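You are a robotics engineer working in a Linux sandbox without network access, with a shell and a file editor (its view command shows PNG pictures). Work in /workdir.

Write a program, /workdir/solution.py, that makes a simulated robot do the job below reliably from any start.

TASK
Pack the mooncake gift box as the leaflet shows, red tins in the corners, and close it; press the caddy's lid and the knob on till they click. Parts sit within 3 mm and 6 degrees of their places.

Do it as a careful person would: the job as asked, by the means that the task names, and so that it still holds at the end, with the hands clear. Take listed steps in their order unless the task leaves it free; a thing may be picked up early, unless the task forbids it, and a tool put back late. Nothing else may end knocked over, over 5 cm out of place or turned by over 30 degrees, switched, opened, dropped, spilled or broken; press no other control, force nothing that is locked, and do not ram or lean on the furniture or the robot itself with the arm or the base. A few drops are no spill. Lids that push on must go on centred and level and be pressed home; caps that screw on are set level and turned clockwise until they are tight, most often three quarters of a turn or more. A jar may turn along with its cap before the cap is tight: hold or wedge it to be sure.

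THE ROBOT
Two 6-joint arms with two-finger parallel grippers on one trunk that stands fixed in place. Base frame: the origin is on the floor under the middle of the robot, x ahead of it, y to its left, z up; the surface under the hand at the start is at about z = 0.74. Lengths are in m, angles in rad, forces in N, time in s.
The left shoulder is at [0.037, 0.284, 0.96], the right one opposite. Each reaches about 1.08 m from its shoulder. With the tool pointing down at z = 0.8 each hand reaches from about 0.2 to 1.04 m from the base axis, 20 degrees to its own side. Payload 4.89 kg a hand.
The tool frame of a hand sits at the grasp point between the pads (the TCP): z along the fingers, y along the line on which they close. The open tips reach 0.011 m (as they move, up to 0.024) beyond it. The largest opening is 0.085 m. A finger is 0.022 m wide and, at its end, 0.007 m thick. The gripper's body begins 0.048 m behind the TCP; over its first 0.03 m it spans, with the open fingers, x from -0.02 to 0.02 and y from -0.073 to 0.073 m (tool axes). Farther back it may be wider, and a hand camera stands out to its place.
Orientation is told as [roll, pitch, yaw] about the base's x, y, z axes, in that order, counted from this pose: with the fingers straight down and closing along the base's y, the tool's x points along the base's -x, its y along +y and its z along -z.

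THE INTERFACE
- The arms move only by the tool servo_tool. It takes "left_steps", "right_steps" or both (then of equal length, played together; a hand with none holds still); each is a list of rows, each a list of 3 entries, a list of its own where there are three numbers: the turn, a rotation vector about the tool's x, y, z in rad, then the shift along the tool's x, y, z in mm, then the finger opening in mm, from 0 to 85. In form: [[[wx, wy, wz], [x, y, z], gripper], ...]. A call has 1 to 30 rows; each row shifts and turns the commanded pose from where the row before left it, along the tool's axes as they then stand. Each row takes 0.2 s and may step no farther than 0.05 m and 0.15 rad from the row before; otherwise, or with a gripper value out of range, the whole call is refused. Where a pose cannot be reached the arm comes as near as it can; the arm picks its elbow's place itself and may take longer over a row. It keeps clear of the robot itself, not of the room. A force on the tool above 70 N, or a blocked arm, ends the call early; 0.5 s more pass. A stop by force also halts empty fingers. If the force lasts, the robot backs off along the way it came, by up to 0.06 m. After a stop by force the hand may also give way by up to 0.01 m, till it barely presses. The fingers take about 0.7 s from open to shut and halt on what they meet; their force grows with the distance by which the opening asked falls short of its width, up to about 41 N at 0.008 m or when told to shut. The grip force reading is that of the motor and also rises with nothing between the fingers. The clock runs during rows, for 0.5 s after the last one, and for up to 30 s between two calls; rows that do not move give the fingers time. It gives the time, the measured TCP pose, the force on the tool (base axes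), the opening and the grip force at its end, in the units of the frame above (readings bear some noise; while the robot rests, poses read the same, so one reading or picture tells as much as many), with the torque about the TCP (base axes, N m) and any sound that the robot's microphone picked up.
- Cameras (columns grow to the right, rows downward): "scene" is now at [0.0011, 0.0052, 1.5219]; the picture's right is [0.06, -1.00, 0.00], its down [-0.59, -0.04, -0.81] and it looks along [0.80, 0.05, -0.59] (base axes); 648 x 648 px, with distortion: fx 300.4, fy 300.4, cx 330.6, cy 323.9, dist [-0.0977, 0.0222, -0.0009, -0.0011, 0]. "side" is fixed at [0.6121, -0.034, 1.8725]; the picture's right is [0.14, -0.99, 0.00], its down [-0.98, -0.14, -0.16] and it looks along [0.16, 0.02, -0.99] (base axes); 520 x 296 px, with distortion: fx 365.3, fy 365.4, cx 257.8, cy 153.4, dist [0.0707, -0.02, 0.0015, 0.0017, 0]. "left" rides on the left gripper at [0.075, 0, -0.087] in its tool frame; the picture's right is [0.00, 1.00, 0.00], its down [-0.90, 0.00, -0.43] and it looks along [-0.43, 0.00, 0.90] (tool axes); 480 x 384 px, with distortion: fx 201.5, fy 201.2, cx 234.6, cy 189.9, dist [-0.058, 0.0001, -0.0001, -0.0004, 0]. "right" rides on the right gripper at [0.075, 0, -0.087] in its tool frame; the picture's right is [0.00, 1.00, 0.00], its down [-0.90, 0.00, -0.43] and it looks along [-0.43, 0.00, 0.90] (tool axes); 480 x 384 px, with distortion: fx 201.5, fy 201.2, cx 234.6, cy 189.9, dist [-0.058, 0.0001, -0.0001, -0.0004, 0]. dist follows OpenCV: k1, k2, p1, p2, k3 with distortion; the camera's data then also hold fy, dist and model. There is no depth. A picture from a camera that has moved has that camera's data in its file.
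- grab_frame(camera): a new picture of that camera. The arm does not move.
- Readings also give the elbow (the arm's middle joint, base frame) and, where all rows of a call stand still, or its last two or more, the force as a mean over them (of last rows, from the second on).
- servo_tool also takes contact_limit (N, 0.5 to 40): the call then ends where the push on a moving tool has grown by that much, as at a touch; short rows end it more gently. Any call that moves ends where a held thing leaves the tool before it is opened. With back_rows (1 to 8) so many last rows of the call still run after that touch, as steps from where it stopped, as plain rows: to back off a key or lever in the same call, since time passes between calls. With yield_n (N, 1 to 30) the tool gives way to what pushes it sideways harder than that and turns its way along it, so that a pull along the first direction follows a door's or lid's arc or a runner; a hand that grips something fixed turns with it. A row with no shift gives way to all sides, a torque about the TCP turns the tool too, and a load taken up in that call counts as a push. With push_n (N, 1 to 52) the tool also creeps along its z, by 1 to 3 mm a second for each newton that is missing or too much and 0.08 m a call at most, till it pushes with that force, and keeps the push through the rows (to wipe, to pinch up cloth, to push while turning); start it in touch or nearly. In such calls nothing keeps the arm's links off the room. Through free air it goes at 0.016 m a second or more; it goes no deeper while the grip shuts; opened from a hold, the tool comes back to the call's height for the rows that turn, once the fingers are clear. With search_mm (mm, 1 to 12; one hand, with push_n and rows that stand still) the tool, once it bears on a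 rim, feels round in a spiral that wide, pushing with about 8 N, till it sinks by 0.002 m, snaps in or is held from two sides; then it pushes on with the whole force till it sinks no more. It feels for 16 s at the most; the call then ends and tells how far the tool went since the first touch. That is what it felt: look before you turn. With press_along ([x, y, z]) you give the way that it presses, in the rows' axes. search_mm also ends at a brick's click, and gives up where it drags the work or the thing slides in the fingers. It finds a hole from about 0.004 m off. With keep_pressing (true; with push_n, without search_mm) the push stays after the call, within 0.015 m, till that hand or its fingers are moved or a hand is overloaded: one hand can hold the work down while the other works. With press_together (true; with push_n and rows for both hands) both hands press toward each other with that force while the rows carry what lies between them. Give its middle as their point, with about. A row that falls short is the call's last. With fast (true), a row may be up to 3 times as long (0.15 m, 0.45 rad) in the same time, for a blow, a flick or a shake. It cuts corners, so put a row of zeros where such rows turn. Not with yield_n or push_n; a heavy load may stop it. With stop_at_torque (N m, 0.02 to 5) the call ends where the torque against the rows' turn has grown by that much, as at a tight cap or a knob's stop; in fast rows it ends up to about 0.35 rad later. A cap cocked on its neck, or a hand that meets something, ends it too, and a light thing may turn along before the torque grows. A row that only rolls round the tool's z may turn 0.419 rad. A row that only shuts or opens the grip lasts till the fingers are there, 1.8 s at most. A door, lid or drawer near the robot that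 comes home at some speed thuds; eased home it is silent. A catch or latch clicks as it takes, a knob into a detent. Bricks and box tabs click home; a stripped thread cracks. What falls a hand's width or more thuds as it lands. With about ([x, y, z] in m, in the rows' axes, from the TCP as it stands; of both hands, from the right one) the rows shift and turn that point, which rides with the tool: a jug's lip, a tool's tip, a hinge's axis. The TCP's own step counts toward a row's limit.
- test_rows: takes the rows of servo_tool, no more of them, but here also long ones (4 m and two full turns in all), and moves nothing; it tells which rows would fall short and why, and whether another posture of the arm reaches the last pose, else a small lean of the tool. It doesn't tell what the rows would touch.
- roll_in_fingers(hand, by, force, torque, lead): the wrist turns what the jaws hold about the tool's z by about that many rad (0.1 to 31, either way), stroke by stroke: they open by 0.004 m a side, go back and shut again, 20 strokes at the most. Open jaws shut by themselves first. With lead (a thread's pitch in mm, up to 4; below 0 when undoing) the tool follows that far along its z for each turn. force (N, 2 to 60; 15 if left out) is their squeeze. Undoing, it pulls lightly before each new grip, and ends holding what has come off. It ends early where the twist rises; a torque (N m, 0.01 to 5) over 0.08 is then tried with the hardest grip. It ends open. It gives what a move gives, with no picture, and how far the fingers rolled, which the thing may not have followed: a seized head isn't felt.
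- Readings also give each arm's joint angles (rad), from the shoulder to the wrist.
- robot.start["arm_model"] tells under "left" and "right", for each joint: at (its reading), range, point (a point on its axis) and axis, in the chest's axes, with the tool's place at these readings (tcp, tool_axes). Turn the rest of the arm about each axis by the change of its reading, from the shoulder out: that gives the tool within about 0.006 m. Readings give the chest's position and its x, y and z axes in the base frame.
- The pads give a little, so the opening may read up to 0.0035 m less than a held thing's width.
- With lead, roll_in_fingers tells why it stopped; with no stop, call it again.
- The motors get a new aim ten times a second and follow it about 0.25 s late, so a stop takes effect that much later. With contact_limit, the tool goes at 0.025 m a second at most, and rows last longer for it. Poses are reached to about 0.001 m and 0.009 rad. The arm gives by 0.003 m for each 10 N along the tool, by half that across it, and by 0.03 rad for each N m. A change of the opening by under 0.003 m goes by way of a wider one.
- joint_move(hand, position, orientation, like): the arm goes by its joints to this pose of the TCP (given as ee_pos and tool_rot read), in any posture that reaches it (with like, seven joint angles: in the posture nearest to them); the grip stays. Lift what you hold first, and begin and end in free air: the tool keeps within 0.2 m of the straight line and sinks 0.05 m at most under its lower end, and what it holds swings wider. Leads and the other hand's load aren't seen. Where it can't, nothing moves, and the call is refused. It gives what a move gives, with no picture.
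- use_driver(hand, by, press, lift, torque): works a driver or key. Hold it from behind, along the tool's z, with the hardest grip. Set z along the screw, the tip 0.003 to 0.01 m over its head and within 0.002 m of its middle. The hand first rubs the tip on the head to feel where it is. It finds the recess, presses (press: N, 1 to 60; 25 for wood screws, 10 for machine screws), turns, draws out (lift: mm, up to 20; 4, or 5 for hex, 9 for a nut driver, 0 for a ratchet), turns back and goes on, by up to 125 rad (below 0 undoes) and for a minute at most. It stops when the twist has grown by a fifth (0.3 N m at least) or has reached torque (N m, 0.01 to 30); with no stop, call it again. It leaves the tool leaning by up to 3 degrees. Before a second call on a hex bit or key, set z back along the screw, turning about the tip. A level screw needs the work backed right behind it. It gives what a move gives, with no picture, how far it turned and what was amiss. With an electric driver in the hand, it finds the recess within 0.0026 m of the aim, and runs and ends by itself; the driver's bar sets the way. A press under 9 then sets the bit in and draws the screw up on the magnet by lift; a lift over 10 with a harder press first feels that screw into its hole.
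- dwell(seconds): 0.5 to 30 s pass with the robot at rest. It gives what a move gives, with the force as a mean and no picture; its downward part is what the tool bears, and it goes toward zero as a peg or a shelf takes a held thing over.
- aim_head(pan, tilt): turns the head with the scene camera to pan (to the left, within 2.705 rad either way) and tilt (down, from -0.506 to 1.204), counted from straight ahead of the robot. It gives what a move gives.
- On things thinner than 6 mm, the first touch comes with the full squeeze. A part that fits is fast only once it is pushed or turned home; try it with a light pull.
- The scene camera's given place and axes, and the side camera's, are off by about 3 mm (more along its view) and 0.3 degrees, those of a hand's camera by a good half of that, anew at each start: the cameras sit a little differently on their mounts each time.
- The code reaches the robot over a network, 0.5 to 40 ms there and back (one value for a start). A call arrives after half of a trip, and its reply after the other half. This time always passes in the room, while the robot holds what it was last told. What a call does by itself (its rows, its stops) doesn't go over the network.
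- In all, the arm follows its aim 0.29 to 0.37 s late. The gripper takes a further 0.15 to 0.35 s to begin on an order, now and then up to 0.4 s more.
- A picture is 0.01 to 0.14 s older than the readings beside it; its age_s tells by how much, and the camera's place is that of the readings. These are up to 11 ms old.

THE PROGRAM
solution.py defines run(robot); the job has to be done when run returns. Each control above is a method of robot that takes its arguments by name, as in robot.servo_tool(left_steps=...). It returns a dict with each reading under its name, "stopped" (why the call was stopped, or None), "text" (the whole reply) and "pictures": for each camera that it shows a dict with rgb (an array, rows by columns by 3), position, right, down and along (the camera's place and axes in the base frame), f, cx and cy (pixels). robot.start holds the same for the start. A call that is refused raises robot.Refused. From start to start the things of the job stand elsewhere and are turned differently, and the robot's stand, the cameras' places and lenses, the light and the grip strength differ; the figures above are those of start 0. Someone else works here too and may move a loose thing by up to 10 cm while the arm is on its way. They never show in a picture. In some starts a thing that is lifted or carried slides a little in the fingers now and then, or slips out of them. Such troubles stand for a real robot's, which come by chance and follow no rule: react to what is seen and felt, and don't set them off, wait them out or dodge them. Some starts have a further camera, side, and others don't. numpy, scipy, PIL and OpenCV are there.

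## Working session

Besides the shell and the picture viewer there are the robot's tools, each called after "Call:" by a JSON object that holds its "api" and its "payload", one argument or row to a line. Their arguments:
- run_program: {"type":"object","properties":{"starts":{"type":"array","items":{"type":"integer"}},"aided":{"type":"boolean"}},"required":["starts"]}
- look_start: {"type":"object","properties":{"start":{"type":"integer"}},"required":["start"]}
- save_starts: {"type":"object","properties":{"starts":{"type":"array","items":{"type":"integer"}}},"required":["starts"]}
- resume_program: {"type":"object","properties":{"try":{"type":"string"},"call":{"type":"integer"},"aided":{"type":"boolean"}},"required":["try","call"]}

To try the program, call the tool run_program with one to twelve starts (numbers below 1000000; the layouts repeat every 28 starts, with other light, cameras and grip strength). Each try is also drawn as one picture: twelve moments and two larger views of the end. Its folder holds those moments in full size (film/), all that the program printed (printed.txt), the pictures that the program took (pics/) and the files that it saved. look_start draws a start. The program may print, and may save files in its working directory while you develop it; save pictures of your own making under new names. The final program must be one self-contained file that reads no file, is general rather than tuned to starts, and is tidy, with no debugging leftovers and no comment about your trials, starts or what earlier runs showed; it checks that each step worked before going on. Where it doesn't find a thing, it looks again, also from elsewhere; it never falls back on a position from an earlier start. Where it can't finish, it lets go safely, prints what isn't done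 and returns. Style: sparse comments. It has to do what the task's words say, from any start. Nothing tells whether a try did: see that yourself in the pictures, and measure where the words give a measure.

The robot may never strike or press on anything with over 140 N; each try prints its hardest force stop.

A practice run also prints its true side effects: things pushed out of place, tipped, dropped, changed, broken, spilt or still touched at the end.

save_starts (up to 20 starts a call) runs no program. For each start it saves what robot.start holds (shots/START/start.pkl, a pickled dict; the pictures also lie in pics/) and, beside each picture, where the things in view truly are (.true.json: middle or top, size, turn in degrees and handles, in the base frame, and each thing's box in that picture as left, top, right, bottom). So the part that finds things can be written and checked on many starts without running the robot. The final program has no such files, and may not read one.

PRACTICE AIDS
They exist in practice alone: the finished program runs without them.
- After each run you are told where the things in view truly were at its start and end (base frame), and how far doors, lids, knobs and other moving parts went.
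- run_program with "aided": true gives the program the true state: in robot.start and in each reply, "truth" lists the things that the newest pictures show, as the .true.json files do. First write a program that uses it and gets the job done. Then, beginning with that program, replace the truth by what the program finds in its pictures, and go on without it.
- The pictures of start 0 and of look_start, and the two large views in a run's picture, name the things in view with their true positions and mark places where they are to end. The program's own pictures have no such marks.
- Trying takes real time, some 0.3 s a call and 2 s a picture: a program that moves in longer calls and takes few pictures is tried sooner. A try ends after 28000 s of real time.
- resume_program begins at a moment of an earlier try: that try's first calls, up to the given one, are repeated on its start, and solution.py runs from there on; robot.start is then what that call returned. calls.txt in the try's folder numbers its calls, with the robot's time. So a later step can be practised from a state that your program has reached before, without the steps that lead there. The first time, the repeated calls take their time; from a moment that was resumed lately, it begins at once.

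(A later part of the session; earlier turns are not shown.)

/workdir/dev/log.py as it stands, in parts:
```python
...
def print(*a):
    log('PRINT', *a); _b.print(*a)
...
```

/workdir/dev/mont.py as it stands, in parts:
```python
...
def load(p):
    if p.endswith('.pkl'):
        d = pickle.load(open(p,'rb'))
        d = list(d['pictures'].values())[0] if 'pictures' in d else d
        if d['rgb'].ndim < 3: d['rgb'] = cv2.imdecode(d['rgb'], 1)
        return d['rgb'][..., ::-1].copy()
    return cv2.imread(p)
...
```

Call:
{"api": "run_program", "payload": {
  "starts": [16,18,19]
}}

```text
start 16: the program ran to its end; ended at 974 s after 518 calls; force stops 0; side effects: none; picture: runs/049_start16/film.png
truly, at the start (base frame, m): 
truly, at the end (base frame, m): mooncake box base middle [0.842, 0.199, 0.758], turned -120.0 degrees; slotted card divider middle [0.856, 0.224, 0.761], turned -30.0 degrees; slotted card divider middle [0.828, 0.173, 0.761], turned -30.0 degrees; slotted card divider middle [0.867, 0.184, 0.761], turned 60.0 degrees; slotted card divider middle [0.817, 0.213, 0.761], turned 60.0 degrees; lotus mooncake tin middle [0.82, 0.276, 0.769], turned -60.0 degrees; lotus mooncake tin middle [0.764, 0.176, 0.769], turned -100.0 degrees; lotus mooncake tin middle [0.863, 0.121, 0.769], turned 3.0 degrees; lotus mooncake tin middle [0.919, 0.22, 0.769], turned 102.0 degrees; bean mooncake tin middle [0.891, 0.171, 0.769], turned -142.0 degrees; bean mooncake tin middle [0.791, 0.227, 0.769], turned 20.0 degrees; bean mooncake tin middle [0.87, 0.249, 0.769], turned 126.0 degrees; bean mooncake tin middle [0.813, 0.149, 0.769], turned -136.0 degrees; tea caddy middle [0.841, 0.198, 0.767], turned -89.0 degrees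; mooncake box lid middle [0.842, 0.197, 0.775], turned 60.0 degrees; tea caddy lid middle [0.841, 0.198, 0.785], turned -31.0 degrees
Setback: the fingers missed the red tin.
Setback: the red tin has moved.
Setback: the fingers missed the blue tin.
Setback: the blue tin had to be brought within reach first.
The box is packed and closed.

start 18: the program ran to its end; ended at 798 s after 437 calls; force stops 0; side effects: none; picture: runs/049_start18/film.png
truly, at the start (base frame, m): mooncake box base middle [0.83, 0.025, 0.758], turned -96.0 degrees; slotted card divider middle [0.72, -0.216, 0.759], turned -106.0 degrees; slotted card divider middle [0.754, -0.226, 0.759], turned -106.0 degrees; slotted card divider middle [0.789, -0.236, 0.759], turned -106.0 degrees; slotted card divider middle [0.823, -0.246, 0.759], turned -106.0 degrees; lotus mooncake tin middle [1.086, -0.256, 0.762], turned -108.0 degrees; lotus mooncake tin middle [0.929, -0.504, 0.762], turned 102.0 degrees; lotus mooncake tin middle [0.917, -0.282, 0.762], turned -65.0 degrees; lotus mooncake tin middle [0.805, -0.444, 0.762], turned -144.0 degrees; bean mooncake tin middle [0.666, -0.054, 0.762], turned -8.0 degrees; bean mooncake tin middle [0.727, -0.39, 0.762], turned 96.0 degrees; bean mooncake tin middle [0.978, -0.133, 0.762], turned 7.0 degrees; bean mooncake tin middle [1.02, -0.338, 0.762], turned 78.0 degrees; tea caddy middle [0.677, 0.132, 0.76], turned 179.0 degrees; mooncake box lid middle [0.882, 0.309, 0.771], turned 78.0 degrees; tea caddy lid middle [0.653, 0.331, 0.746], turned -116.0 degrees
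truly, at the end (base frame, m): mooncake box base middle [0.828, 0.022, 0.758], turned -96.0 degrees; slotted card divider middle [0.831, 0.051, 0.761], turned 174.0 degrees; slotted card divider middle [0.825, -0.006, 0.761], turned 174.0 degrees; slotted card divider middle [0.857, 0.019, 0.761], turned -96.0 degrees; slotted card divider middle [0.799, 0.026, 0.761], turned -96.0 degrees; lotus mooncake tin middle [0.764, -0.028, 0.769], turned -99.0 degrees; lotus mooncake tin middle [0.878, -0.041, 0.769], turned 123.0 degrees; lotus mooncake tin middle [0.777, 0.085, 0.769], turned -43.0 degrees; lotus mooncake tin middle [0.89, 0.073, 0.769], turned -120.0 degrees; bean mooncake tin middle [0.834, 0.078, 0.769], turned 16.0 degrees; bean mooncake tin middle [0.771, 0.028, 0.769], turned 153.0 degrees; bean mooncake tin middle [0.885, 0.016, 0.769], turned 45.0 degrees; bean mooncake tin middle [0.821, -0.035, 0.769], turned 104.0 degrees; tea caddy middle [0.828, 0.021, 0.767], turned 173.0 degrees; mooncake box lid middle [0.828, 0.023, 0.775], turned 84.0 degrees; tea caddy lid middle [0.828, 0.021, 0.785], turned -136.0 degrees
Setback: the red tin had to be brought within reach first.
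Setback: the box lid has moved.
The box is packed and closed.

start 19: the program ran to its end; ended at 775 s after 443 calls; force stops 0; side effects: none; picture: runs/049_start19/film.png
truly, at the start (base frame, m): 
truly, at the end (base frame, m): mooncake box base middle [0.865, 0.046, 0.758], turned -176.0 degrees; slotted card divider middle [0.863, 0.075, 0.761], turned 4.0 degrees; slotted card divider middle [0.867, 0.017, 0.761], turned 4.0 degrees; slotted card divider middle [0.895, 0.048, 0.761], turned -86.0 degrees; slotted card divider middle [0.836, 0.044, 0.761], turned -86.0 degrees; lotus mooncake tin middle [0.926, -0.008, 0.769], turned 94.0 degrees; lotus mooncake tin middle [0.811, -0.015, 0.769], turned -175.0 degrees; lotus mooncake tin middle [0.918, 0.107, 0.769], turned 0.0 degrees; lotus mooncake tin middle [0.805, 0.099, 0.769], turned -47.0 degrees; bean mooncake tin middle [0.921, 0.05, 0.769], turned -17.0 degrees; bean mooncake tin middle [0.861, 0.103, 0.769], turned 154.0 degrees; bean mooncake tin middle [0.808, 0.043, 0.769], turned 170.0 degrees; bean mooncake tin middle [0.868, -0.01, 0.769], turned -29.0 degrees; tea caddy middle [0.865, 0.046, 0.767], turned -56.0 degrees; mooncake box lid middle [0.865, 0.047, 0.775], turned 4.0 degrees; tea caddy lid middle [0.865, 0.046, 0.785], turned -20.0 degrees
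Setback: the blue tin had to be brought within reach first.
The box is packed and closed.
```

View /workdir/runs/049_start16/film.png

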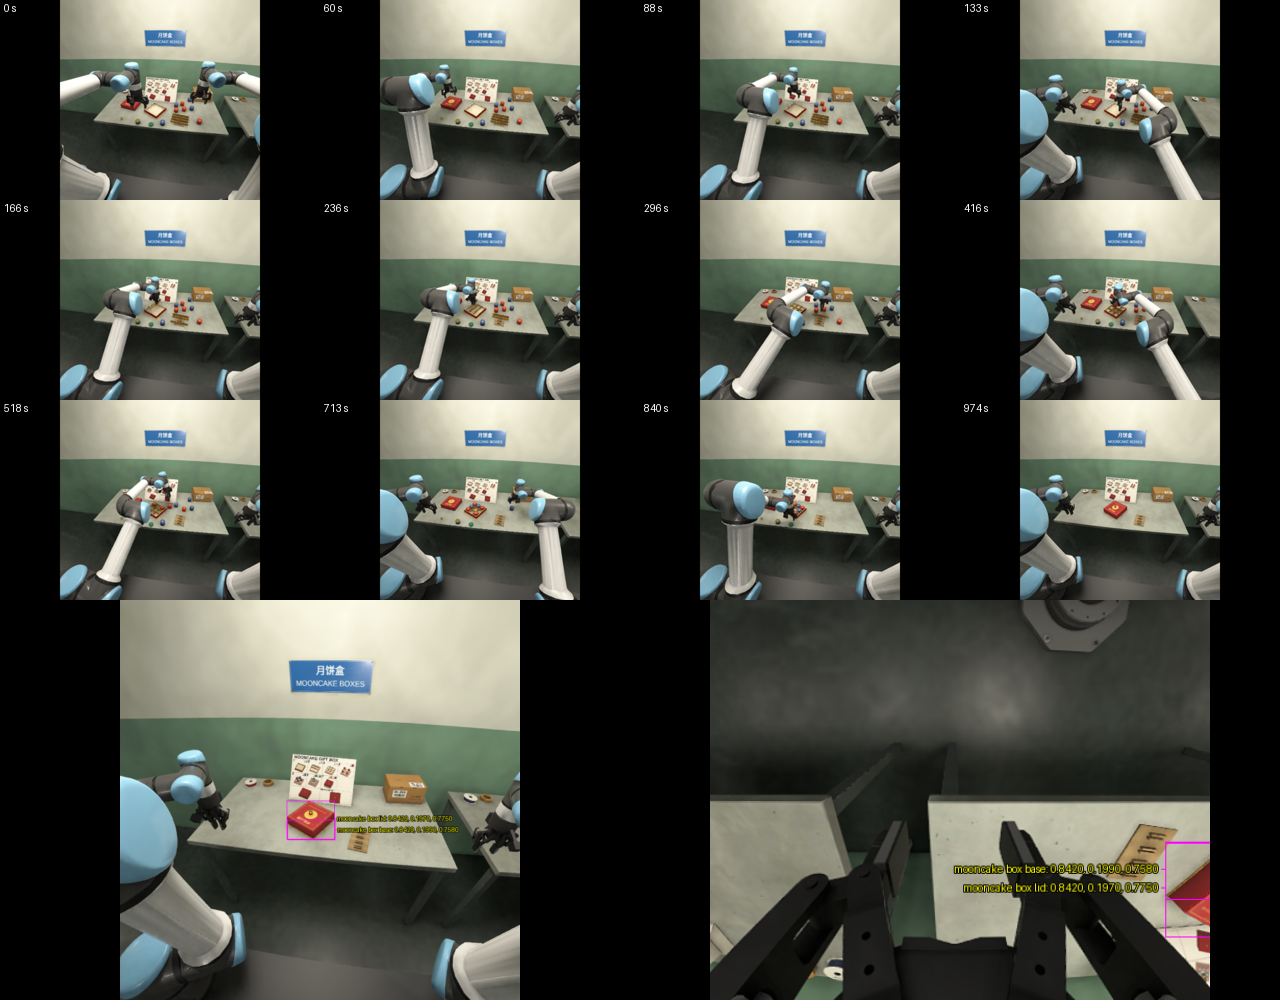

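```bash
cd /workdir && python dev/sum.py 049; cat runs/049_start16/printed.txt; ls runs/049_start16 | head -30
```

```text
== 049_start16
 #5 insert_divider ['divider 3'] | card left tilt 0.0 
    288.8 DID tamp -0.6
 #6 insert_divider ['divider 4'] | card left tilt 0.0 
    340.5 DID tamp -0.7
 #9 pack ['red tin 3'] | red left tilt 0.1 
    457.0 PRINT Setback: the fingers missed the red tin.
 #10 pack ['red tin 3'] | red left tilt 0.1 
    462.2 see v057 red [862.7, -39.9] d [0.0, 0.0] dyaw 0.0 LOST
    462.2 GONE v057 red [862.7, -39.9]
    462.2 PRINT Setback: the red tin has moved.
    489.3 FALLEN v063 red near [862.7, -39.9, 740.0] ('at', [921.4, 37.0, 761.6], 'axis', [-0.01, -0.01, 1.0])
    527.8 FALLEN v069 red near [921.4, 37.0, 761.6] ('at', [921.3, 36.7, 762.0], 'axis', [0.0, -0.0, 1.0])
 #14 pack ['blue tin 2'] | blue left tilt 0.5 
    683.1 inhand v083 blue d [-0.4, -0.2, 0.1] rot [-0.1, 40.4, 0.1] sup 0.93 seen 0.72 w 49.4
 #16 pack ['blue tin 4']
    748.0 DO relocate
    759.9 PRINT Setback: the fingers missed the blue tin.
 #17 pack ['blue tin 4']
    759.9 DO relocate
    780.7 inhand v092 blue d [2.5, 0.2, -1.5] rot [-0.1, 46.1, -0.1] sup 0.89 seen 0.82 w 49.4
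    798.3 DID put_down [700.0, 260.0, 740.0] lean 0.00
    798.3 PRINT Setback: the blue tin had to be brought within reach first.
 #23 close_box [] | lid left tilt 0.0 
    973.8 PRINT The box is packed and closed.
   final [0.6, 0.4, 0.8, 1.4, 0.6, 1.5, 1.1, 1.8, 1.0]
== 049_start18
 #10 pack ['red tin 4']
    371.1 DO relocate
    409.4 DID put_down [660.0, 40.0, 740.0] lean 0.00
    409.4 PRINT Setback: the red tin had to be brought within reach first.
 #12 pack ['blue tin 1'] | blue right tilt 0.3 
    489.6 DO centre blue [-1.9, -0.3, 0.0]
 #14 pack ['blue tin 3'] | blue right tilt 0.3 
    585.0 DO centre blue [1.3, -3.8, 0.0]
 #16 press_on ['cap', 'caddy'] | cap left tilt 0.0 
    649.5 see v075 cap [653.1, 331.4] d [-2.0, 4.2] dyaw 0.0
 #18 press_on ['knob', 'lid'] | knob left tilt 0.0 
    738.8 see v084 lid [882.6, 309.4] d [-0.2, 4.3] dyaw -27.0
    751.2 !! left None ['heard: snap'] at [882.5, 309.8, 824.3] w 0.0219
 #20 close_box [] | lid left tilt 0.0 
    762.8 see v087 lid [882.6, 309.4] d [0.0, 0.0] dyaw 0.0 LOST
    762.8 GONE v087 lid [882.6, 309.4]
    762.8 NEW v087 lid [879.7, 292.2] 1.35
    762.8 PRINT Setback: the box lid has moved.
 #21 close_box [] | lid left tilt 0.0 
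    798.2 PRINT The box is packed and closed.
   final [1.0, 0.9, 0.9, 1.2, 0.3, 0.6, 0.7, 0.3, 0.9]
== 049_start19
 #3 insert_divider ['divider 1'] | card left tilt 0.0 
    161.6 DID tamp -0.3
 #14 pack ['blue tin 4']
    570.5 DO relocate
    589.7 inhand v068 blue d [3.1, 0.1, -2.4] rot [0.1, 42.3, -0.1] sup 0.97 seen 0.77 w 49.3
    605.0 DID put_down [700.0, 40.0, 740.0] lean 0.00
    605.0 PRINT Setback: the blue tin had to be brought within reach first.
 #15 pack ['blue tin 4'] | blue left tilt 0.0 
    613.7 see v069 blue [693.6, 37.1] d [-6.4, -2.9] dyaw 0.0
 #20 close_box [] | lid left tilt 0.0 
    775.4 PRINT The box is packed and closed.
   final [0.6, 1.5, 0.2, 1.2, 1.0, 0.7, 1.7, 0.8, 0.8]
Setback: the fingers missed the red tin.
Setback: the red tin has moved.
Setback: the fingers missed the blue tin.
Setback: the blue tin had to be brought within reach first.
The box is packed and closed.
calls.txt
f063.pkl
f069.pkl
film
film.png
log.txt
pics
printed.txt
solution.py
v001.pkl
v002.pkl
v003.pkl
v004.pkl
v005.pkl
v006.pkl
v007.pkl
v008.pkl
v009.pkl
v010.pkl
v011.pkl
v012.pkl
v013.pkl
v014.pkl
v015.pkl
v016.pkl
v017.pkl
v018.pkl
v019.pkl
v020.pkl
v021.pkl
```

```bash
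cd /workdir && awk '$1>735 && $1<800' runs/049_start16/log.txt | head -60; echo; awk '$1>565 && $1<615' runs/049_start19/log.txt | head -60; cat dev/u5.py
```

```text
 740.4    feel 5 asked -37.3 went [-1.6, -0.2, -37.3] False F [0.6, 0.1, -0.1] T [-0.02, 0.02, -0.01]
 740.4    lower left -0.1 off [-1.6, -0.7] rot [2.0, -2.0, 4.5]
 744.5    grip 56.6 -> 57.2 0.1
 748.0    see v089 box [841.7, 198.7] d [0.1, -0.1] dyaw -0.4 
 748.0    check v089 blue [-0.5, -0.6]
 748.0 STEP pack ['blue tin 4']
 748.0   DO relocate
 748.0  pick blue right tilt 0.7 cost 1.03 grip [-7.0, 0.0, 46.2] 49.6
 755.9    see v090 blue [1091.3, -214.7] d [-0.7, 0.4] dyaw 0.0 
 758.6    feel 4 asked -73.9 went [0.3, 0.5, -9.9] True F [-1.9, 0.8, -0.7] T [-0.01, -0.03, -0.06]
 759.9 PRINT Setback: the fingers missed the blue tin.
 759.9 STEP pack ['blue tin 4']
 759.9   DO relocate
 759.9  pick blue right tilt 0.8 cost 1.33 grip [-13.7, 0.0, 45.5] 49.6
 766.4    see v091 blue [1091.4, -214.9] d [0.1, -0.2] dyaw 0.0 
 771.4    feel 4 asked -73.9 went [0.7, -0.3, -72.4] False F [-0.3, 0.0, -0.3] T [-0.01, 0.0, 0.0]
 777.8    grip 41.6 -> 49.4 41.8
 780.7    inhand v092 blue d [2.5, 0.2, -1.5] rot [-0.1, 46.1, -0.1] sup 0.89 seen 0.82 w 49.4
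 795.8    feel 4 asked -58.0 went [1.6, -0.8, -51.4] True F [-0.1, 0.2, 0.3] T [0.01, -0.04, 0.02]
 795.8    lower left -1.2 off [0.5, -1.2] rot [-0.5, -0.9, -4.1]
 797.0    grip 56.6 -> 56.3 0.1
 798.3   DID put_down [700.0, 260.0, 740.0] lean 0.00
 798.3 PRINT Setback: the blue tin had to be brought within reach first.
 798.3 STEP pack ['blue tin 4']
 798.3  pick blue left tilt 0.0 cost 0.05 grip [0.0, 0.0, 41.0] 49.6

 565.1    feel 5 asked -37.0 went [-1.0, -1.5, -37.3] False F [-0.1, 0.5, -1.3] T [0.0, -0.03, 0.0]
 565.1    lower left -0.6 off [-1.0, -0.7] rot [-1.0, 2.0, -1.5]
 567.7    grip 56.6 -> 57.4 0.1
 570.5    see v066 box [865.4, 45.8] d [0.1, -0.4] dyaw 0.0 
 570.5    check v066 blue [-1.5, 0.5]
 570.5 STEP pack ['blue tin 4']
 570.5   DO relocate
 570.5  pick blue right tilt 0.8 cost 1.31 grip [-13.7, 0.0, 45.5] 49.6
 577.7    see v067 blue [1120.7, -268.8] d [0.3, 1.5] dyaw 0.0 
 582.6    feel 4 asked -74.2 went [0.2, 0.6, -71.3] False F [0.7, -0.1, -0.6] T [-0.02, 0.0, -0.03]
 586.9    grip 41.6 -> 49.3 28.0
 589.7    inhand v068 blue d [3.1, 0.1, -2.4] rot [0.1, 42.3, -0.1] sup 0.97 seen 0.77 w 49.3
 602.6    feel 4 asked -58.0 went [-1.9, -0.5, -51.2] True F [0.1, 0.0, 0.0] T [0.03, 0.0, 0.02]
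 602.6    lower left -1.2 off [-2.2, 1.0] rot [3.4, -0.7, -2.2]
 603.8    grip 56.6 -> 57.0 0.0
 605.0   DID put_down [700.0, 40.0, 740.0] lean 0.00
 605.0 PRINT Setback: the blue tin had to be brought within reach first.
 605.0 STEP pack ['blue tin 4']
 605.0  pick blue left tilt 0.0 cost 0.03 grip [0.0, 0.0, 41.0] 49.6
 613.7    see v069 blue [693.6, 37.1] d [-6.4, -2.9] dyaw 0.0 
exec(open('/workdir/dev/t5.py').read().split("for run,n,slot")[0])
L={16:([(0.656,0.092),(1.091,-0.215),(0.956,-0.038),(0.918,-0.224)],1,(0.843,0.2),(0.7,-0.2)),
   18:([(1.086,-0.256),(0.929,-0.504),(0.917,-0.282),(0.805,-0.444),(0.666,-0.054),(0.727,-0.39),(0.978,-0.133),(1.02,-0.338)],0,(0.83,0.025),(0.77,-0.23)),
   19:([(0.979,-0.177),(0.868,-0.417),(1.12,-0.269),(0.764,-0.355)],2,(0.866,0.045),(0.7,-0.2)),
   'a':([(1.13,-0.24),(1.04,-0.26)],0,(0.866,0.045),(0.7,-0.2)),
   'b':([(1.135,-0.3),(1.07,-0.36),(1.06,-0.25)],0,(0.866,0.045),(0.7,-0.2)),
   'c':([(1.10,-0.13)],0,(0.866,0.045),(0.7,-0.2))}
for k,(ps,i,b,r) in L.items():
    ts=[Thing('blue',Pose.flat([*p,TABLE])) for p in ps]+[Thing('box',Pose.flat([*b,TABLE])),Thing('rack',Pose.flat([*r,TABLE+0.005],1.57))]
    th=ts[i]; t=time.time(); spots=free_spots('blue',np.array([b[0]-0.15,b[1],0]),ts)[:6]
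    f=plan_relocation(arms,th,spots,[t for t in ts if t is not th])
    if f:
        p=f[0]; t0=tool_at('blue',spun(th.pose,p.first_turn),p.grip); t1=spun(f[1],p.last_turn)@p.grip.pose
        print(k,p.arm.hand,'cost %.2f grip %.3f'%(p.cost,p.grip.cost),t0.angles.round(2),'stretch %.3f'%p.arm.stretch(t0),t1.angles.round(2),f[1].p.round(3),'%.1fs'%(time.time()-t))
    else: print(k,'none')
```

```bash
cd /workdir && ls runs/049_start16/pics | tail -25; grep -n "" runs/049_start16/calls.txt | awk -F: '$1>385 && $1<415' | cut -c1-260
```

```text
490_left.png
498_left.json
498_left.png
507_left.json
507_left.png
509_left.json
509_left.png
522_left.json
522_left.png
524_left.json
524_left.png
533_left.json
533_left.png
535_left.json
535_left.png
546_left.json
546_left.png
548_left.json
548_left.png
557_left.json
557_left.png
559_left.json
559_left.png
568_left.json
568_left.png
386:386 755.9 s grab_frame
387:387 757.2 s servo_tool
388:388 758.6 s servo_tool
389:389 759.9 s servo_tool
390:390 766.4 s servo_tool
391:391 766.4 s grab_frame
392:392 767.7 s servo_tool
393:393 771.4 s servo_tool
394:394 772.8 s servo_tool
395:395 774.3 s servo_tool
396:396 775.7 s servo_tool
397:397 777.8 s servo_tool
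398:398 779.3 s servo_tool
399:399 780.7 s servo_tool
400:400 780.7 s grab_frame
401:401 785.4 s servo_tool
402:402 786.8 s servo_tool
403:403 788.2 s servo_tool
404:404 789.7 s servo_tool
405:405 791.1 s servo_tool
406:406 795.8 s servo_tool
407:407 797.0 s servo_tool
408:408 798.3 s servo_tool
409:409 803.8 s servo_tool
410:410 806.8 s servo_tool
411:411 806.8 s grab_frame
412:412 808.3 s servo_tool
413:413 811.9 s servo_tool
414:414 813.4 s servo_tool
```

```bash
cd /workdir && ls runs/049_start16/pics | grep right.png | tail -12; python - <<'E'
import pickle
d=pickle.load(open('/workdir/runs/049_start16/v090.pkl','rb'))
print(type(d), d.keys() if hasattr(d,'keys') else len(d))
E
```

```text
293_right.png
335_right.png
343_right.png
345_right.png
357_right.png
408_right.png
417_right.png
419_right.png
430_right.png
433_right.png
438_right.png
447_right.png
<class 'dict'> dict_keys(['right_ee_pos', 'right_tool_rot', 'right_wrist_force', 'right_mean force', 'right_ft_torque', 'right_width', 'right_grip_force', 'right_joint angles', 'right_elbow', "right joints allow a turn about the tool's z of", 'pictures', 'lens', 'grey', 'things', 'packed', 'load'])
```

```bash
cd /workdir && python - <<'E'
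import pickle, numpy as np, cv2
ims=[]
for n in (90,91):
    d=pickle.load(open(f'/workdir/runs/049_start16/v0{n}.pkl','rb'))
    print(d['right_ee_pos'],d['right_tool_rot'],d['right_joint angles'],d['right_elbow'])
    ims.append(cv2.resize(d['pictures']['right']['rgb'],None,fx=1.5,fy=1.5))
cv2.imwrite('/workdir/pics/m.png',np.hstack(ims)[:,:,::-1])
E
ls runs/049_start16/film
```

```text
[1.083, -0.2169, 0.8597] [0.005, -0.696, 0.256] [0.033, 1.353, 0.0, 0.398, 2.433, 1.422, -0.175] [0.4738, -0.3986, 1.0509]
[1.0773, -0.2114, 0.8597] [0.008, -0.803, -0.265] [0.138, 1.395, 0.0, 0.368, 2.527, 1.848, 0.288] [0.4728, -0.3545, 1.039]
00_0s.png
01_60s.png
02_88s.png
03_133s.png
04_166s.png
05_236s.png
06_296s.png
07_416s.png
08_518s.png
09_713s.png
10_840s.png
11_974s.pngTraceback (most recent call last):
  File "<stdin>", line 7, in <module>
    return _nx.concatenate(arrs, 1, dtype=dtype, casting=casting)
           ~~~~~~~~~~~~~~~^^^^^^^^^^^^^^^^^^^^^^^^^^^^^^^^^^^^^^^
ValueError: all the input array dimensions except for the concatenation axis must match exactly, but along dimension 0, the array at index 0 has size 324502 and the array at index 1 has size 313604
```

View /workdir/pics/m.png

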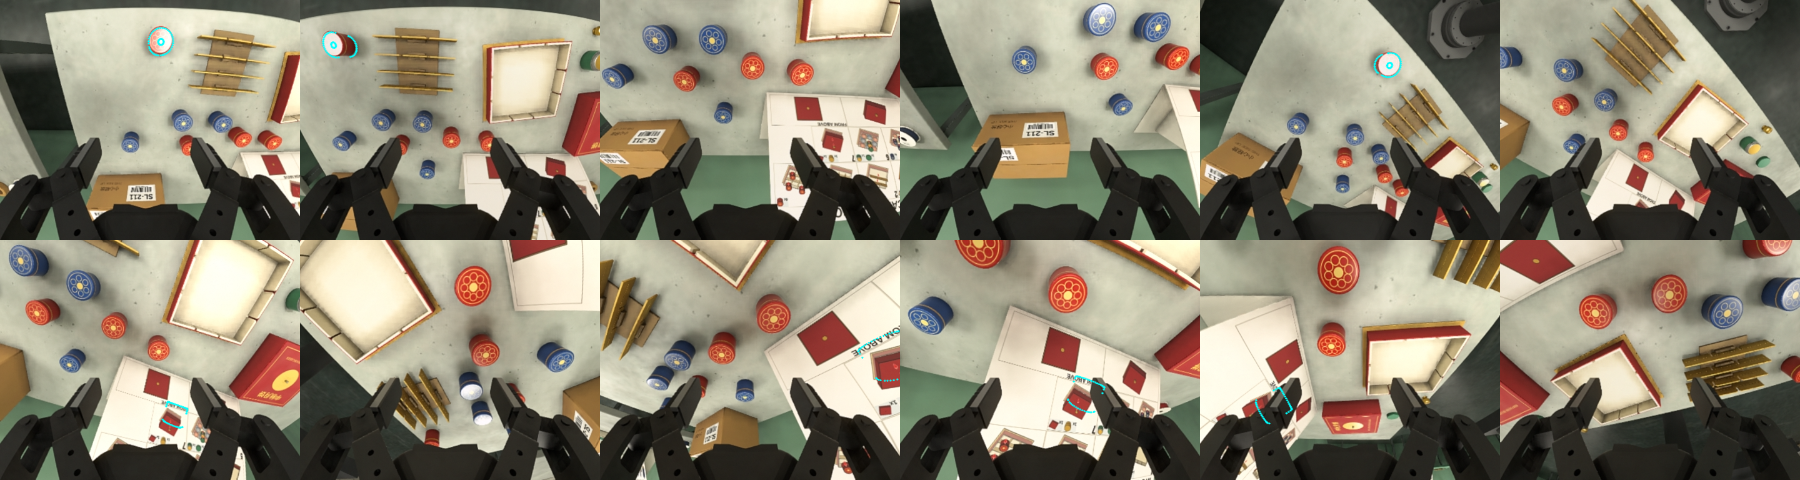

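```bash
cd /workdir && python - <<'E'
import pickle, numpy as np, cv2
ims=[]
for n in (90,91):
    d=pickle.load(open(f'/workdir/runs/049_start16/v0{n}.pkl','rb'))
    im=cv2.imdecode(np.array(d['pictures']['right']['rgb'],np.uint8),1)
    ims.append(cv2.resize(im,None,fx=1.5,fy=1.5))
cv2.imwrite('/workdir/pics/far16.png',np.hstack(ims)[:,:,::-1])
E
```

```text
(no output)
```

View /workdir/pics/far16.png

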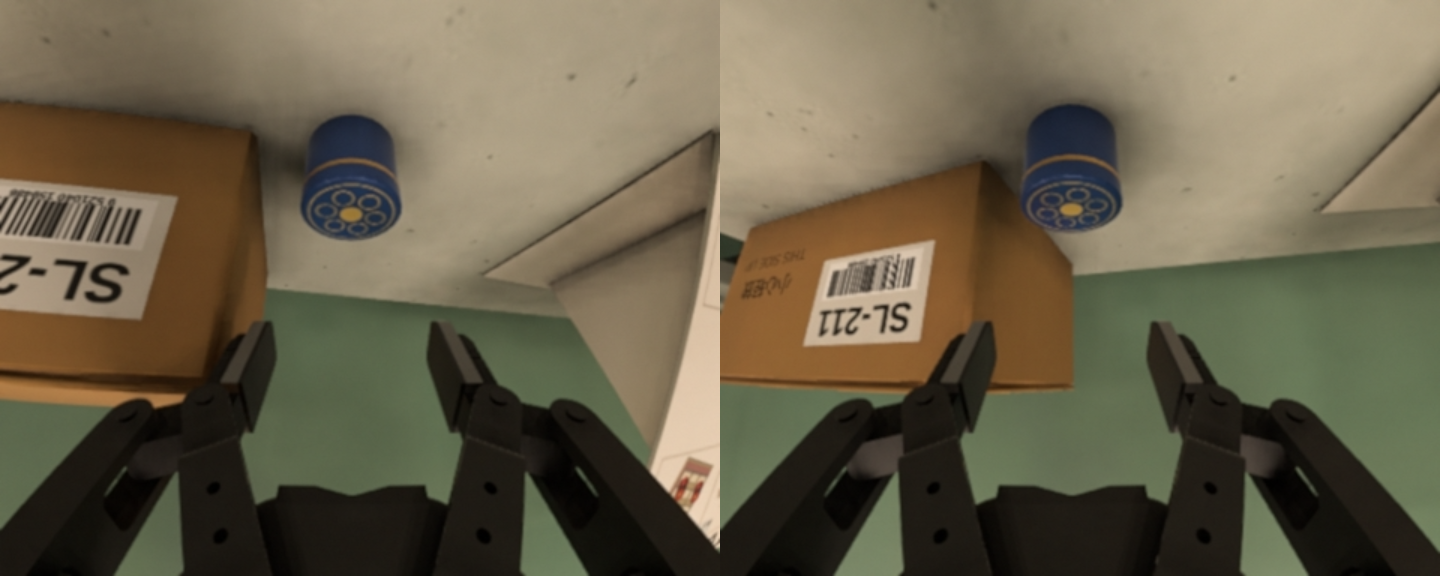

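```bash
cd /workdir && cat dev/lib.py | head -60; sed -n 1,140p src/b_vision.py
```

```text
import sys, pickle, glob, os, json
os.environ['OMP_NUM_THREADS']='1'
import numpy as np
np.set_printoptions(suppress=True, linewidth=200, precision=4)
_src = ''.join(open(f).read() for f in sorted(glob.glob('/workdir/src/*.py')))
exec(compile(_src, 'sol', 'exec'))
def load(path, lens=None, grey=None):
    d = pickle.load(open(path,'rb')); cam = list(d['pictures'])[0]; pic = d['pictures'][cam]
    if pic['rgb'].ndim < 3: pic['rgb'] = cv2.imdecode(pic['rgb'], 1)
    r,p,y = d[cam+'_tool_rot']; T = Pose.tool(d[cam+'_ee_pos'], y, -p, r)
    if lens is None: lens = Pose(*d['lens']) if 'lens' in d else T.inverse() @ eye_of(pic)
    if grey is None: grey = d['grey'] if 'grey' in d else grey_of(pic)
    v = View(pic, T, lens, d.get(cam+'_width', 0.085), grey); v.d = d; v.cam = cam; v.name = os.path.basename(path)[:-4]; v.path = path
    return v
def draw(v, items, scale=2, crop=None, free=False):
    im = v.picture['rgb'][..., ::-1].copy()
    if free: im[v.free == 0] = im[v.free == 0]//2 + np.array([60,0,60],np.uint8)
    im = cv2.resize(im, None, fx=scale, fy=scale, interpolation=cv2.INTER_CUBIC)
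    for outline, pose in items:
        if isinstance(outline, str): outline = KINDS[outline].outline
        for colour, P, T, I in outline(pose.local(v.eye.p)):
            if len(P):
                for u in v.project(pose.at(P)):
                    cv2.circle(im, tuple(np.round(((u+0.5)*scale-0.5)*8).astype(int)), 8, (255,255,0), -1, cv2.LINE_AA, 3)
    if crop: im = im[int(crop[1]*scale):int(crop[3]*scale), int(crop[0]*scale):int(crop[2]*scale)]
    return im
def sheet(ims, cols, out='/workdir/pics/m.png'):
    H = max(i.shape[0] for i in ims); W = max(i.shape[1] for i in ims)
    ims = [cv2.copyMakeBorder(i,0,H-i.shape[0],0,W-i.shape[1],cv2.BORDER_CONSTANT) for i in ims]
    while len(ims) % cols: ims.append(np.zeros_like(ims[0]))
    cv2.imwrite(out, np.vstack([np.hstack(ims[i:i+cols]) for i in range(0,len(ims),cols)]))
def around(v, p, r):
    u = v.project(np.array(p)); return (max(0,int(u[0]-r)), max(0,int(u[1]-r)), int(u[0]+r), int(u[1]+r))


# ---------------------------------------------------------------- pictures

MIXES = {"red": (0.6, -1.6, 0.6), "blue": (-0.7, -0.3, 0.6), "green": (-1, 0.5, 0), "gold": (0.4, 0.6, -1),
         "brass": (0, 0.55, -1), "jade": (-1, 1.5, -0.5), "dark": (0, -1, 0)}


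def sample(image, uv):
    grid = uv.reshape(-1, uv.shape[-2], 2).astype(np.float32)
    return cv2.remap(image, grid, None, cv2.INTER_CUBIC, borderMode=cv2.BORDER_REPLICATE).reshape(uv.shape[:-1])


def grey_of(picture):
    """Colour cast of a camera, taken from the grey table."""
    rgb = picture["rgb"][:200:2, ::2].reshape(-1, 3).astype(float)
    level = rgb.mean(1)
    bright = (level > 0.6 * np.percentile(level, 80)) & (rgb.max(1) < 250)
    grey = np.median(rgb[bright] / level[bright, None], axis=0)
    return grey / grey.mean()


def eye_of(picture):
    axes = np.array([picture["right"], picture["down"], picture["along"]], float).T
    return Pose(np.array(picture["position"], float), turn(rotvec(axes)))


class View:
    """A hand camera's picture with its geometry and colour maps."""

    def __init__(self, picture, tool, lens, opening, grey):
        self.picture, self.tool, self.eye = picture, tool, tool @ lens
        rgb = (picture["rgb"] / grey).astype(np.float32)
        self.rgb = rgb / max(float(np.percentile(rgb[:220].max(2), 60)), 20.0)
        self.maps = {name: self.rgb @ np.array(mix, np.float32) for name, mix in MIXES.items()}
        self.masks = self.colour_masks()
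        self.free = self.beside_gripper(opening)
        self.screens = []

    def beside_gripper(self, opening):
        free = np.ones(self.rgb.shape[:2], np.uint8)
        tip, half = tip_length(opening), opening / 2
        sections = [(0.013, half - 0.0015, half + 0.0095, tip + 0.002),
                    (0.013, half - 0.0015, half + 0.016, tip - 0.034),
                    (0.021, half - 0.004, half + 0.027, tip - 0.040),
                    (0.022, 0.0, 0.076, -0.046), (0.024, 0.0, 0.076, -0.07)]
        for side, pair in itertools.product((1, -1), zip(sections, sections[1:])):
            points = [(x, side * y, z) for w, y0, y1, z in pair for x in (-w, w) for y in (y0, y1)]
            hull = cv2.convexHull(self.project(self.tool.at(points)).round().astype(np.int32))
            cv2.fillConvexPoly(free, hull, 0)
        free[315:] = 0
        free[:3] = free[:, :3] = free[:, -3:] = 0
        return free

    def project(self, points):
        d = self.eye.local(points)
        depth = np.maximum(d[..., 2], 1e-3)
        x, y = np.clip(d[..., 0] / depth, -1.8, 1.8), np.clip(d[..., 1] / depth, -1.5, 1.5)
        k1, k2, p1, p2, k3 = self.picture["dist"]
        r2 = x * x + y * y
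        k = 1 + r2 * (k1 + r2 * (k2 + r2 * k3))
        u = x * k + 2 * p1 * x * y + p2 * (r2 + 2 * x * x)
        v = y * k + 2 * p2 * x * y + p1 * (r2 + 2 * y * y)
        return np.stack([self.picture["f"] * u + self.picture["cx"], self.picture["fy"] * v + self.picture["cy"]], -1)

    def sees(self, points):
        height, width = self.free.shape
        uv = self.project(points).round().astype(int)
        free = self.free[np.clip(uv[..., 1], 0, height - 1), np.clip(uv[..., 0], 0, width - 1)] > 0
        if self.screens:
            rays = (self.eye.p - points) / np.linalg.norm(self.eye.p - points, axis=-1, keepdims=True)
            probes = points + np.multiply.outer(np.arange(0.003, 0.06, 0.003), rays)
            free &= np.min([thing.gaps(probes) for thing in self.screens], axis=(0, 1)) > 0.0005
        return free

    def pixel(self, points):
        """Metres per pixel at these points."""
        return self.eye.local(points)[..., 2] / self.picture["f"]

    def colour_masks(self):
        r, g, b = cv2.split(cv2.GaussianBlur(self.rgb, (0, 0), 0.7))
        return {"red": np.minimum(r - g, r - 2 * g + b) > 0.12 * r + 0.02,
                "blue": np.minimum(b - r, 1.5 * (b - g)) > 0.14 * b + 0.02,
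                "green": (g - r > 0.16 * g + 0.02) & (g - b > 0.03 * g),
                "gold": (g - b > 0.25 * g + 0.02) & (r > 0.9 * g) & (g > 0.55 * r),
                "glare": self.picture["rgb"][..., :2].min(2) > 235, "white": self.picture["rgb"].min(2) > 240}

    def share(self, colour, points):
        """Share of the visible points that show this colour."""
        uv = self.project(points[self.sees(points)]).round().astype(int)
        return float(self.masks[colour][uv[:, 1], uv[:, 0]].mean()) if len(uv) else 0.0

    def cover(self, points):
        """The part of the picture that a body with these corners covers."""
        cover = np.zeros_like(self.free)
        if self.eye.local(points)[:, 2].min() > 0.02:
            cv2.fillConvexPoly(cover, cv2.convexHull(self.project(points).round().astype(np.int32)), 1)
        return cv2.dilate(cover, np.ones((7, 7), np.uint8))

    def without(self, bodies):
        view = copy.copy(self)
        for points in bodies:
            view.free = view.free * (1 - self.cover(points))
        return view

    def past(self, things):
        """The view without the points that lie behind these things."""
        view = copy.copy(self)
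        view.screens = things
        return view

    def edges(self, colour, points, along, inward, reach):
        """Finds the colour's edge near each point: pixels, normals, offsets along them, and which were found."""
        uv = self.project(points)
        tangent = self.project(points + 1e-4 * along) - uv
        tangent /= np.linalg.norm(tangent, axis=1, keepdims=True) + 1e-12
        normal = tangent[:, ::-1] * [-1, 1]
        normal *= np.sign(np.sum((self.project(points + 1e-4 * inward) - uv) * normal, 1))[:, None]
        steps = np.arange(-reach - 2, reach + 2.01, 0.25)
        line = uv[:, None] + steps[:, None] * normal[:, None]
        profile = sum(sample(self.maps[colour], line + side * tangent[:, None]) for side in (-0.8, 0, 0.8)) / 3
        slope = 4 * gaussian_filter1d(profile, 2.0, axis=1, order=1)
        before, here, after = slope[:, 7:-9], slope[:, 8:-8], slope[:, 9:-7]
        peaks = np.where((here >= before) & (here > after), here, 0)
        best = np.arange(len(uv)), np.argmax(peaks * np.exp(-0.5 * (steps[8:-8] / reach) ** 2), 1)
        bend = np.minimum(before[best] - 2 * here[best] + after[best], -1e-9)
        offset = steps[8:-8][best[1]] + 0.125 * np.clip((before[best] - after[best]) / bend, -2, 2)
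        return uv, normal, offset, peaks[best] > 0.025


# ---------------------------------------------------------------- outlines
# An outline gives, for an eye in the part's frame, its edges as (colour, points, along, inward).

def circle(radius, z, count=40):
    angles = (np.arange(count) + 0.5) * 2 * np.pi / count
    out = np.c_[np.cos(angles), np.sin(angles), np.zeros(count)]
    return radius * out + z * Z, np.cross(Z, out), out


def lathe(colour, profile, eye, cut_top=False):
```

```bash
cd /workdir && cat src/a_head.py; cat src/b_world.py
```

```text
"""Packs the mooncake gift box: dividers, red tins, blue tins, tea caddy, lid."""
import contextlib
import copy
import functools
import itertools
from collections import namedtuple

import cv2
import numpy as np
from scipy.ndimage import gaussian_filter1d
from scipy.optimize import linear_sum_assignment
from scipy.spatial.transform import Rotation

X, Y, Z = np.eye(3)
DOWN = np.diag([-1.0, 1.0, -1.0])
TABLE = 0.74

# Sizes of the parts; profiles are (radius, height), and heights count from each part's foot.
BOX_RIM, BOX_FLOOR, WALL, PITCH = 0.037, 0.007, 0.0886, 0.057
CARD = np.array([0.089, 0.0013, 0.028])
RACK_FLOOR = 0.005
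TIN = [(0.0219, 0.0), (0.0239, 0.0015), (0.0248, 0.031), (0.0248, 0.0435), (0.024, 0.0441)]
TIN_DOT, TIN_BAND = (0.0055, 0.0442), (0.0248, 0.031)
CAP = [(0.0246, 0.0), (0.0246, 0.0105), (0.0233, 0.012)]
CADDY, CADDY_TOP, CAP_SEAT = [(0.024, 0.0), (0.024, 0.0306)], (0.0192, 0.040), 0.032
TEA = [(0.0235, 0.0), (0.024, 0.001), (0.0246, 0.032), (0.0246, 0.0425), (0.0233, 0.044)]
CAP_TOP = (0.0244, 0.043)
KNOB = [(0.0087, 0.0), (0.0108, 0.010), (0.0108, 0.0195)]
LID_HALF, LID_TOP, LID_DISC, LID_SEAT = 0.096, 0.0528, (0.0376, 0.054), 0.004


def turn(vector):
    return Rotation.from_rotvec(vector).as_matrix()


def rotvec(matrix):
    return Rotation.from_matrix(matrix).as_rotvec()


def heading(angle):
    return np.array([np.cos(angle), np.sin(angle), 0.0])


def wrap(angle, period=2 * np.pi):
    return (angle + period / 2) % period - period / 2


def apart(a, b):
    return float(np.hypot(*(a[:2] - b[:2])))


class Pose(namedtuple("Pose", "p R")):
    @staticmethod
    def flat(p, yaw=0.0):
        c, s = np.cos(yaw), np.sin(yaw)
        return Pose(np.array(p, float), np.array([[c, -s, 0], [s, c, 0], [0, 0, 1]]))

    @staticmethod
    def tool(p, yaw=0.0, tilt=0.0, roll=0.0):
        return Pose(np.array(p, float), Rotation.from_euler("xyz", [roll, -tilt, yaw]).as_matrix() @ DOWN)

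    @property
    def yaw(self):
        return float(np.arctan2(self.R[1, 0], self.R[0, 0]))

    @property
    def lean(self):
        return float(np.arccos(np.clip(self.R[2, 2], -1, 1)))

    @property
    def angles(self):
        """A tool's yaw, tilt and roll."""
        R = self.R @ DOWN
        return np.arctan2([R[1, 0], R[2, 0], R[2, 1]], [R[0, 0], np.hypot(R[0, 0], R[1, 0]), R[2, 2]])

    def __matmul__(self, other):
        return Pose(self.at(other.p), self.R @ other.R)

    def at(self, local):
        return np.asarray(local) @ self.R.T + self.p

    def local(self, point):
        return (point - self.p) @ self.R

    def inverse(self):
        return Pose(-self.p @ self.R, self.R.T)

    def shifted(self, by):
        return Pose(self.p + by, self.R)

    def moved(self, twist):
        return Pose(self.p + twist[:3], turn(twist[3:]) @ self.R)


def tip_length(opening):
    """How far the fingertips reach beyond the TCP."""
    return 0.0242 - 0.05715 + np.sqrt(0.05715 ** 2 - (opening / 2 - 0.006) ** 2)


# ---------------------------------------------------------------- finding things

# The footprint is a rectangle (half) grown by a radius; the patch is a radius and a height that show the colour.
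Kind = namedtuple("Kind", "count colour outline half radius height patch")
KINDS = {
    "lid": Kind(1, "red", lid_outline, (LID_HALF, LID_HALF), 0.0, 0.0525, (0.07, LID_TOP)),
    "box": Kind(1, "red", box_outline, (0.1, 0.1), 0.0, 0.038, (None, BOX_RIM)),
    "red": Kind(4, "red", tin_outline("red"), (0, 0), 0.025, 0.044, (0.015, 0.022)),
    "blue": Kind(4, "blue", tin_outline("blue"), (0, 0), 0.025, 0.044, (0.015, 0.022)),
    "card": Kind(4, "gold", card_outline, CARD[:2], 0.0, 0.028, (None, 0.014)),
    "caddy": Kind(1, "gold", caddy_outline, (0, 0), 0.0245, 0.040, (0.013, 0.040)),
    "tea": Kind(0, "green", turned("green", TEA), (0, 0), 0.025, 0.044, (0.015, 0.022)),
    "cap": Kind(1, "green", turned("green", CAP), (0, 0), 0.025, 0.012, (0.017, 0.006)),
    "rack": Kind(0, None, None, (0.045, 0.075), 0.0, 0.008, None),
    "knob": Kind(1, "gold", turned("brass", KNOB), (0, 0), 0.011, 0.021, (0.006, 0.014)),
}
SYMMETRY = {"lid": np.pi / 2, "box": np.pi / 2, "card": np.pi}
GRID = 0.003


def foot_of(kind):
    return TABLE + (RACK_FLOOR if kind == "card" else 0.0)


def outside(kind, local):
    """Signed distance of points from a kind's footprint."""
    over = np.abs(local[..., :2]) - KINDS[kind].half
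    return np.linalg.norm(np.maximum(over, 0), axis=-1) + np.minimum(over.max(-1), 0) - KINDS[kind].radius


def pattern(kind, yaw, widened=0.0):
    """What a kind looks like from above: positive on its colour, negative beside it."""
    size = int((np.hypot(*KINDS[kind].half) + KINDS[kind].radius + 0.02) / GRID)
    cells = np.moveaxis(np.mgrid[-size:size + 1, -size:size + 1], 0, -1) * GRID
    d = outside(kind, np.maximum(abs(cells @ turn(yaw * Z)[:2, :2]) - [0, widened], 0))
    if kind == "box":
        plus, minus = abs(d + 0.006) < 0.004, (abs(d + 0.02) < 0.005) | (abs(d - 0.012) < 0.003)
    else:
        plus, minus = d < (-0.006 if kind == "caddy" else 0.002), abs(d - 0.012) < 0.005
    return (plus / plus.sum() - minus / minus.sum()).astype(np.float32)


def seeds(view, kind, taken):
    """Poses on the table at which the picture looks most like this kind."""
    spec = KINDS[kind]
    foot = foot_of(kind)
    xs = np.arange(0.5, 1.22, GRID)
    ys = view.eye.p[1] + np.arange(-0.45, 0.45, GRID)
    cells = np.stack(np.meshgrid(xs, ys, [foot + spec.patch[1]], indexing="ij"), -1)[:, :, 0]
    if kind in ("box", "card"):
        image = np.clip(view.rgb @ np.float32([8, -16, 8]) if kind == "box" else 2 * view.maps["gold"], 0, 1)
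    else:
        image = view.masks[spec.colour]
    image = cv2.GaussianBlur((image * (view.free > taken)).astype(np.float32), (0, 0), 0.8)
    ground = sample(image, view.project(cells))
    yaws = np.arange(0, SYMMETRY.get(kind, 0.01), 0.05 if kind == "card" else 0.09)
    scores = np.array([cv2.filter2D(ground, -1, pattern(kind, yaw), borderType=cv2.BORDER_CONSTANT) for yaw in yaws])
    best = scores.max(0)
    peaks = np.argwhere((best == cv2.dilate(best, np.ones((11, 11)))) & (best > 0.12))
    peaks = sorted(peaks.tolist(), key=lambda ij: -best[tuple(ij)])[:spec.count + 5]
    return [Pose.flat([xs[i], ys[j], foot], yaws[scores[:, i, j].argmax()]) for i, j in peaks]


def patch(kind):
    radius, z = KINDS[kind].patch
    if kind == "box":
        return square(0.088, z, np.linspace(-0.07, 0.07, 12))[0]
    if kind == "card":
        return np.outer(np.linspace(-0.084, 0.084, 30), X) + z * Z
    return circle(radius, z)[0]


def shows(view, kind, pose):
    """Share of a kind's patch that has the right colour at this pose."""
    share = view.share(KINDS[kind].colour, pose.at(patch(kind)))
    return 1 - share if kind == "box" else share


def slid_to_ends(view, pose):
    """Slides a divider along itself to where its colour ends on both sides."""
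    slides = np.arange(-0.03, 0.0301, 0.002)
    places = np.outer([1, -1], CARD[0] + np.array([-0.007, -0.003, 0.003, 0.007]))
    heights = np.where(pose.local(view.eye.p)[0] * np.array([1, -1]) < CARD[0], 0.026, 0.004)
    points = pose.at((slides[:, None, None] + places)[..., None] * X + heights[:, None, None] * Z)
    gold = sample(view.maps["gold"], view.project(points)) @ [1, 1, -1, -1] * view.sees(points).all(-1)
    return pose @ Pose.flat(slides[np.argmax(gold.sum(1) - abs(slides))] * X)


def locate(view, kind, guess, in_sight=0.45):
    """Fits a standing thing near the guess; None unless the picture bears it out."""
    ways = SLIDE_TURN if kind in SYMMETRY else SLIDE
    if kind == "card":
        guess = slid_to_ends(view, fit([view], card_outline, guess, ways, (5, 3)).pose)
    found = fit([view], KINDS[kind].outline, guess, ways)
    coloured = shows(view, kind, found.pose)
    if found.support > 0.8 and coloured > 0.2 and kind != "box":
        coloured += view.share("glare", found.pose.at(patch(kind)))
    if found.support > 0.6 and found.seen > in_sight and coloured > 0.55:
        return found


def notches(view, pose):
    """How much darker a divider's top edge is where slots would open."""
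    places = np.outer([1, -1], PITCH / 2 + np.array([-0.011, -0.008, -0.0008, 0.0008, 0.008, 0.011]))
    points = pose.at(places[..., None] * X + CARD[2] * Z)
    light = sample(view.rgb[..., 0], view.project(points))[view.sees(points).all(1)]
    return [1 - row[2:4].mean() / row[[0, 1, 4, 5]].mean() for row in light]


def corners(kind, pose, base=0.0):
    spec = KINDS[kind]
    ring = circle(1.0, 0.0, 12)[0]
    ring = spec.radius * ring + np.sign(ring) * [*spec.half, 0]
    return pose.at(np.vstack([ring + base * Z, ring + spec.height * Z]))


def sits(view, kind, seat):
    """Where a packed part is seen to sit; None unless it is in its place."""
    if kind == "card":
        edge = seat.at(np.outer(np.linspace(-0.08, 0.08, 40), X) + CARD[2] * Z)
        share = max(view.share("gold", edge + aside * seat.R[:, 1]) for aside in (-0.0007, 0.0, 0.0007))
        return seat if share > 0.8 else None
    found = fit([view], cap_top_outline if kind == "tea" else dot_outline(kind), seat, SLIDE, (5, 3, 2))
    share = view.share(KINDS[kind].colour, found.pose.at(circle(0.019, KINDS[kind].height)[0]))
    if found.support > 0.65 and found.seen > 0.6 and apart(found.pose.p, seat.p) < 0.006 and share > 0.3:
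        return found.pose


class Thing:
    def __init__(self, kind, pose):
        self.kind, self.pose = kind, pose
        self.top = corners(kind, pose)[:, 2].max()

    @property
    def stands(self):
        """Whether it stands upright on the table, or in the rack."""
        return self.pose.lean < 0.01 and bool(abs(self.pose.p[2] - foot_of(self.kind)) < 0.001)

    def distance(self, points):
        return outside(self.kind, self.pose.local(points))

    def gaps(self, points):
        """Distances of the points from it; those that are too high to touch it count as far."""
        distances = self.distance(points)
        if self.kind == "box":
            distances = np.where(points[..., 2] < TABLE + 0.005, distances, abs(distances + 0.1 - WALL) - 0.0032)
        return np.where(points[..., 2] < self.top + 0.0015, distances, 1.0)


class Table:
    """The things that stand loose on the table."""

    def __init__(self):
        self.things = []
        self.counts = {kind: spec.count for kind, spec in KINDS.items()}

    def all(self, *kinds):
        return [thing for thing in self.things if thing.kind in kinds]

    def add(self, thing):
        self.things.append(thing)
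        self.counts[thing.kind] += 1

    def forget(self, thing):
        """Drops what is known of a thing's place; it then counts as missing."""
        self.things = [other for other in self.things if other is not thing]

    def remove(self, thing):
        self.forget(thing)
        self.counts[thing.kind] -= 1

    def missing(self):
        return [kind for kind, count in self.counts.items() if len(self.all(kind)) < count]

    def covered(self, view, but=None):
        covers = [view.cover(corners(t.kind, t.pose)) for t in self.things if t is not but and t.kind != "rack"]
        return np.max(covers + [0 * view.free], axis=0)

    def recognise(self, views):
        """Fills in the missing things with the candidates that the views agree on best."""
        for kind in self.missing():
            found = []
            for view in views:
                for guess in seeds(view, kind, self.covered(view)):
                    if shows(view, kind, guess) > 0.3 and all(apart(guess.p, pose.p) > 0.006 for pose in found):
                        found += [sighting.pose for sighting in [locate(view, kind, guess)] if sighting]
            scores = []
            for pose in found:
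                sightings = [(view, locate(view, kind, pose)) for view in views if view.sees(pose.p)]
                scores.append(sum((s.support - 0.5) * s.seen / (1 + (apart(s.pose.p, pose.p) / 0.005) ** 2)
                                  for view, s in sightings if s))
            room = 0.02 if kind == "card" else 0.7 * (KINDS[kind].radius + min(KINDS[kind].half))
            for pose in (found[k] for k in np.argsort(scores)[::-1]):
                if kind in self.missing() and all(t.distance(pose.p) > room for t in self.things if t.kind != "rack"):
                    self.things.append(Thing(kind, pose))

    def update(self, view, wanted, packed):
        """Measures the things nearby anew, and forgets those that are not where they were."""
        view = view.without([corners(t.kind, t.pose, BOX_RIM - BOX_FLOOR) for t in packed if t.kind != "card"])
        for thing in self.things:
            nearby = thing is wanted or apart(view.eye.p, thing.pose.p) <= 0.25
            if thing.kind == "rack" or not thing.stands or not nearby:
                continue
            found = locate(view, thing.kind, thing.pose, 0.25 if thing is wanted else 0.45)
            if found and (found.support > 0.75 or thing is wanted):
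                thing.pose = found.pose
            elif thing is wanted or (not found and self.gone(view, thing)):
                self.forget(thing)
        self.recognise([view])

    def gone(self, view, thing):
        points = thing.pose.at(patch(thing.kind))
        overhead = apart(view.eye.p, thing.pose.p) < 0.4 * (view.eye.p[2] - thing.top)
        if overhead or not view.sees(points).all():
            return False
        if sample(self.covered(view, thing), view.project(points)[None]).any():
            return False
        return shows(view, thing.kind, thing.pose) + view.share("glare", points) < 0.15
```

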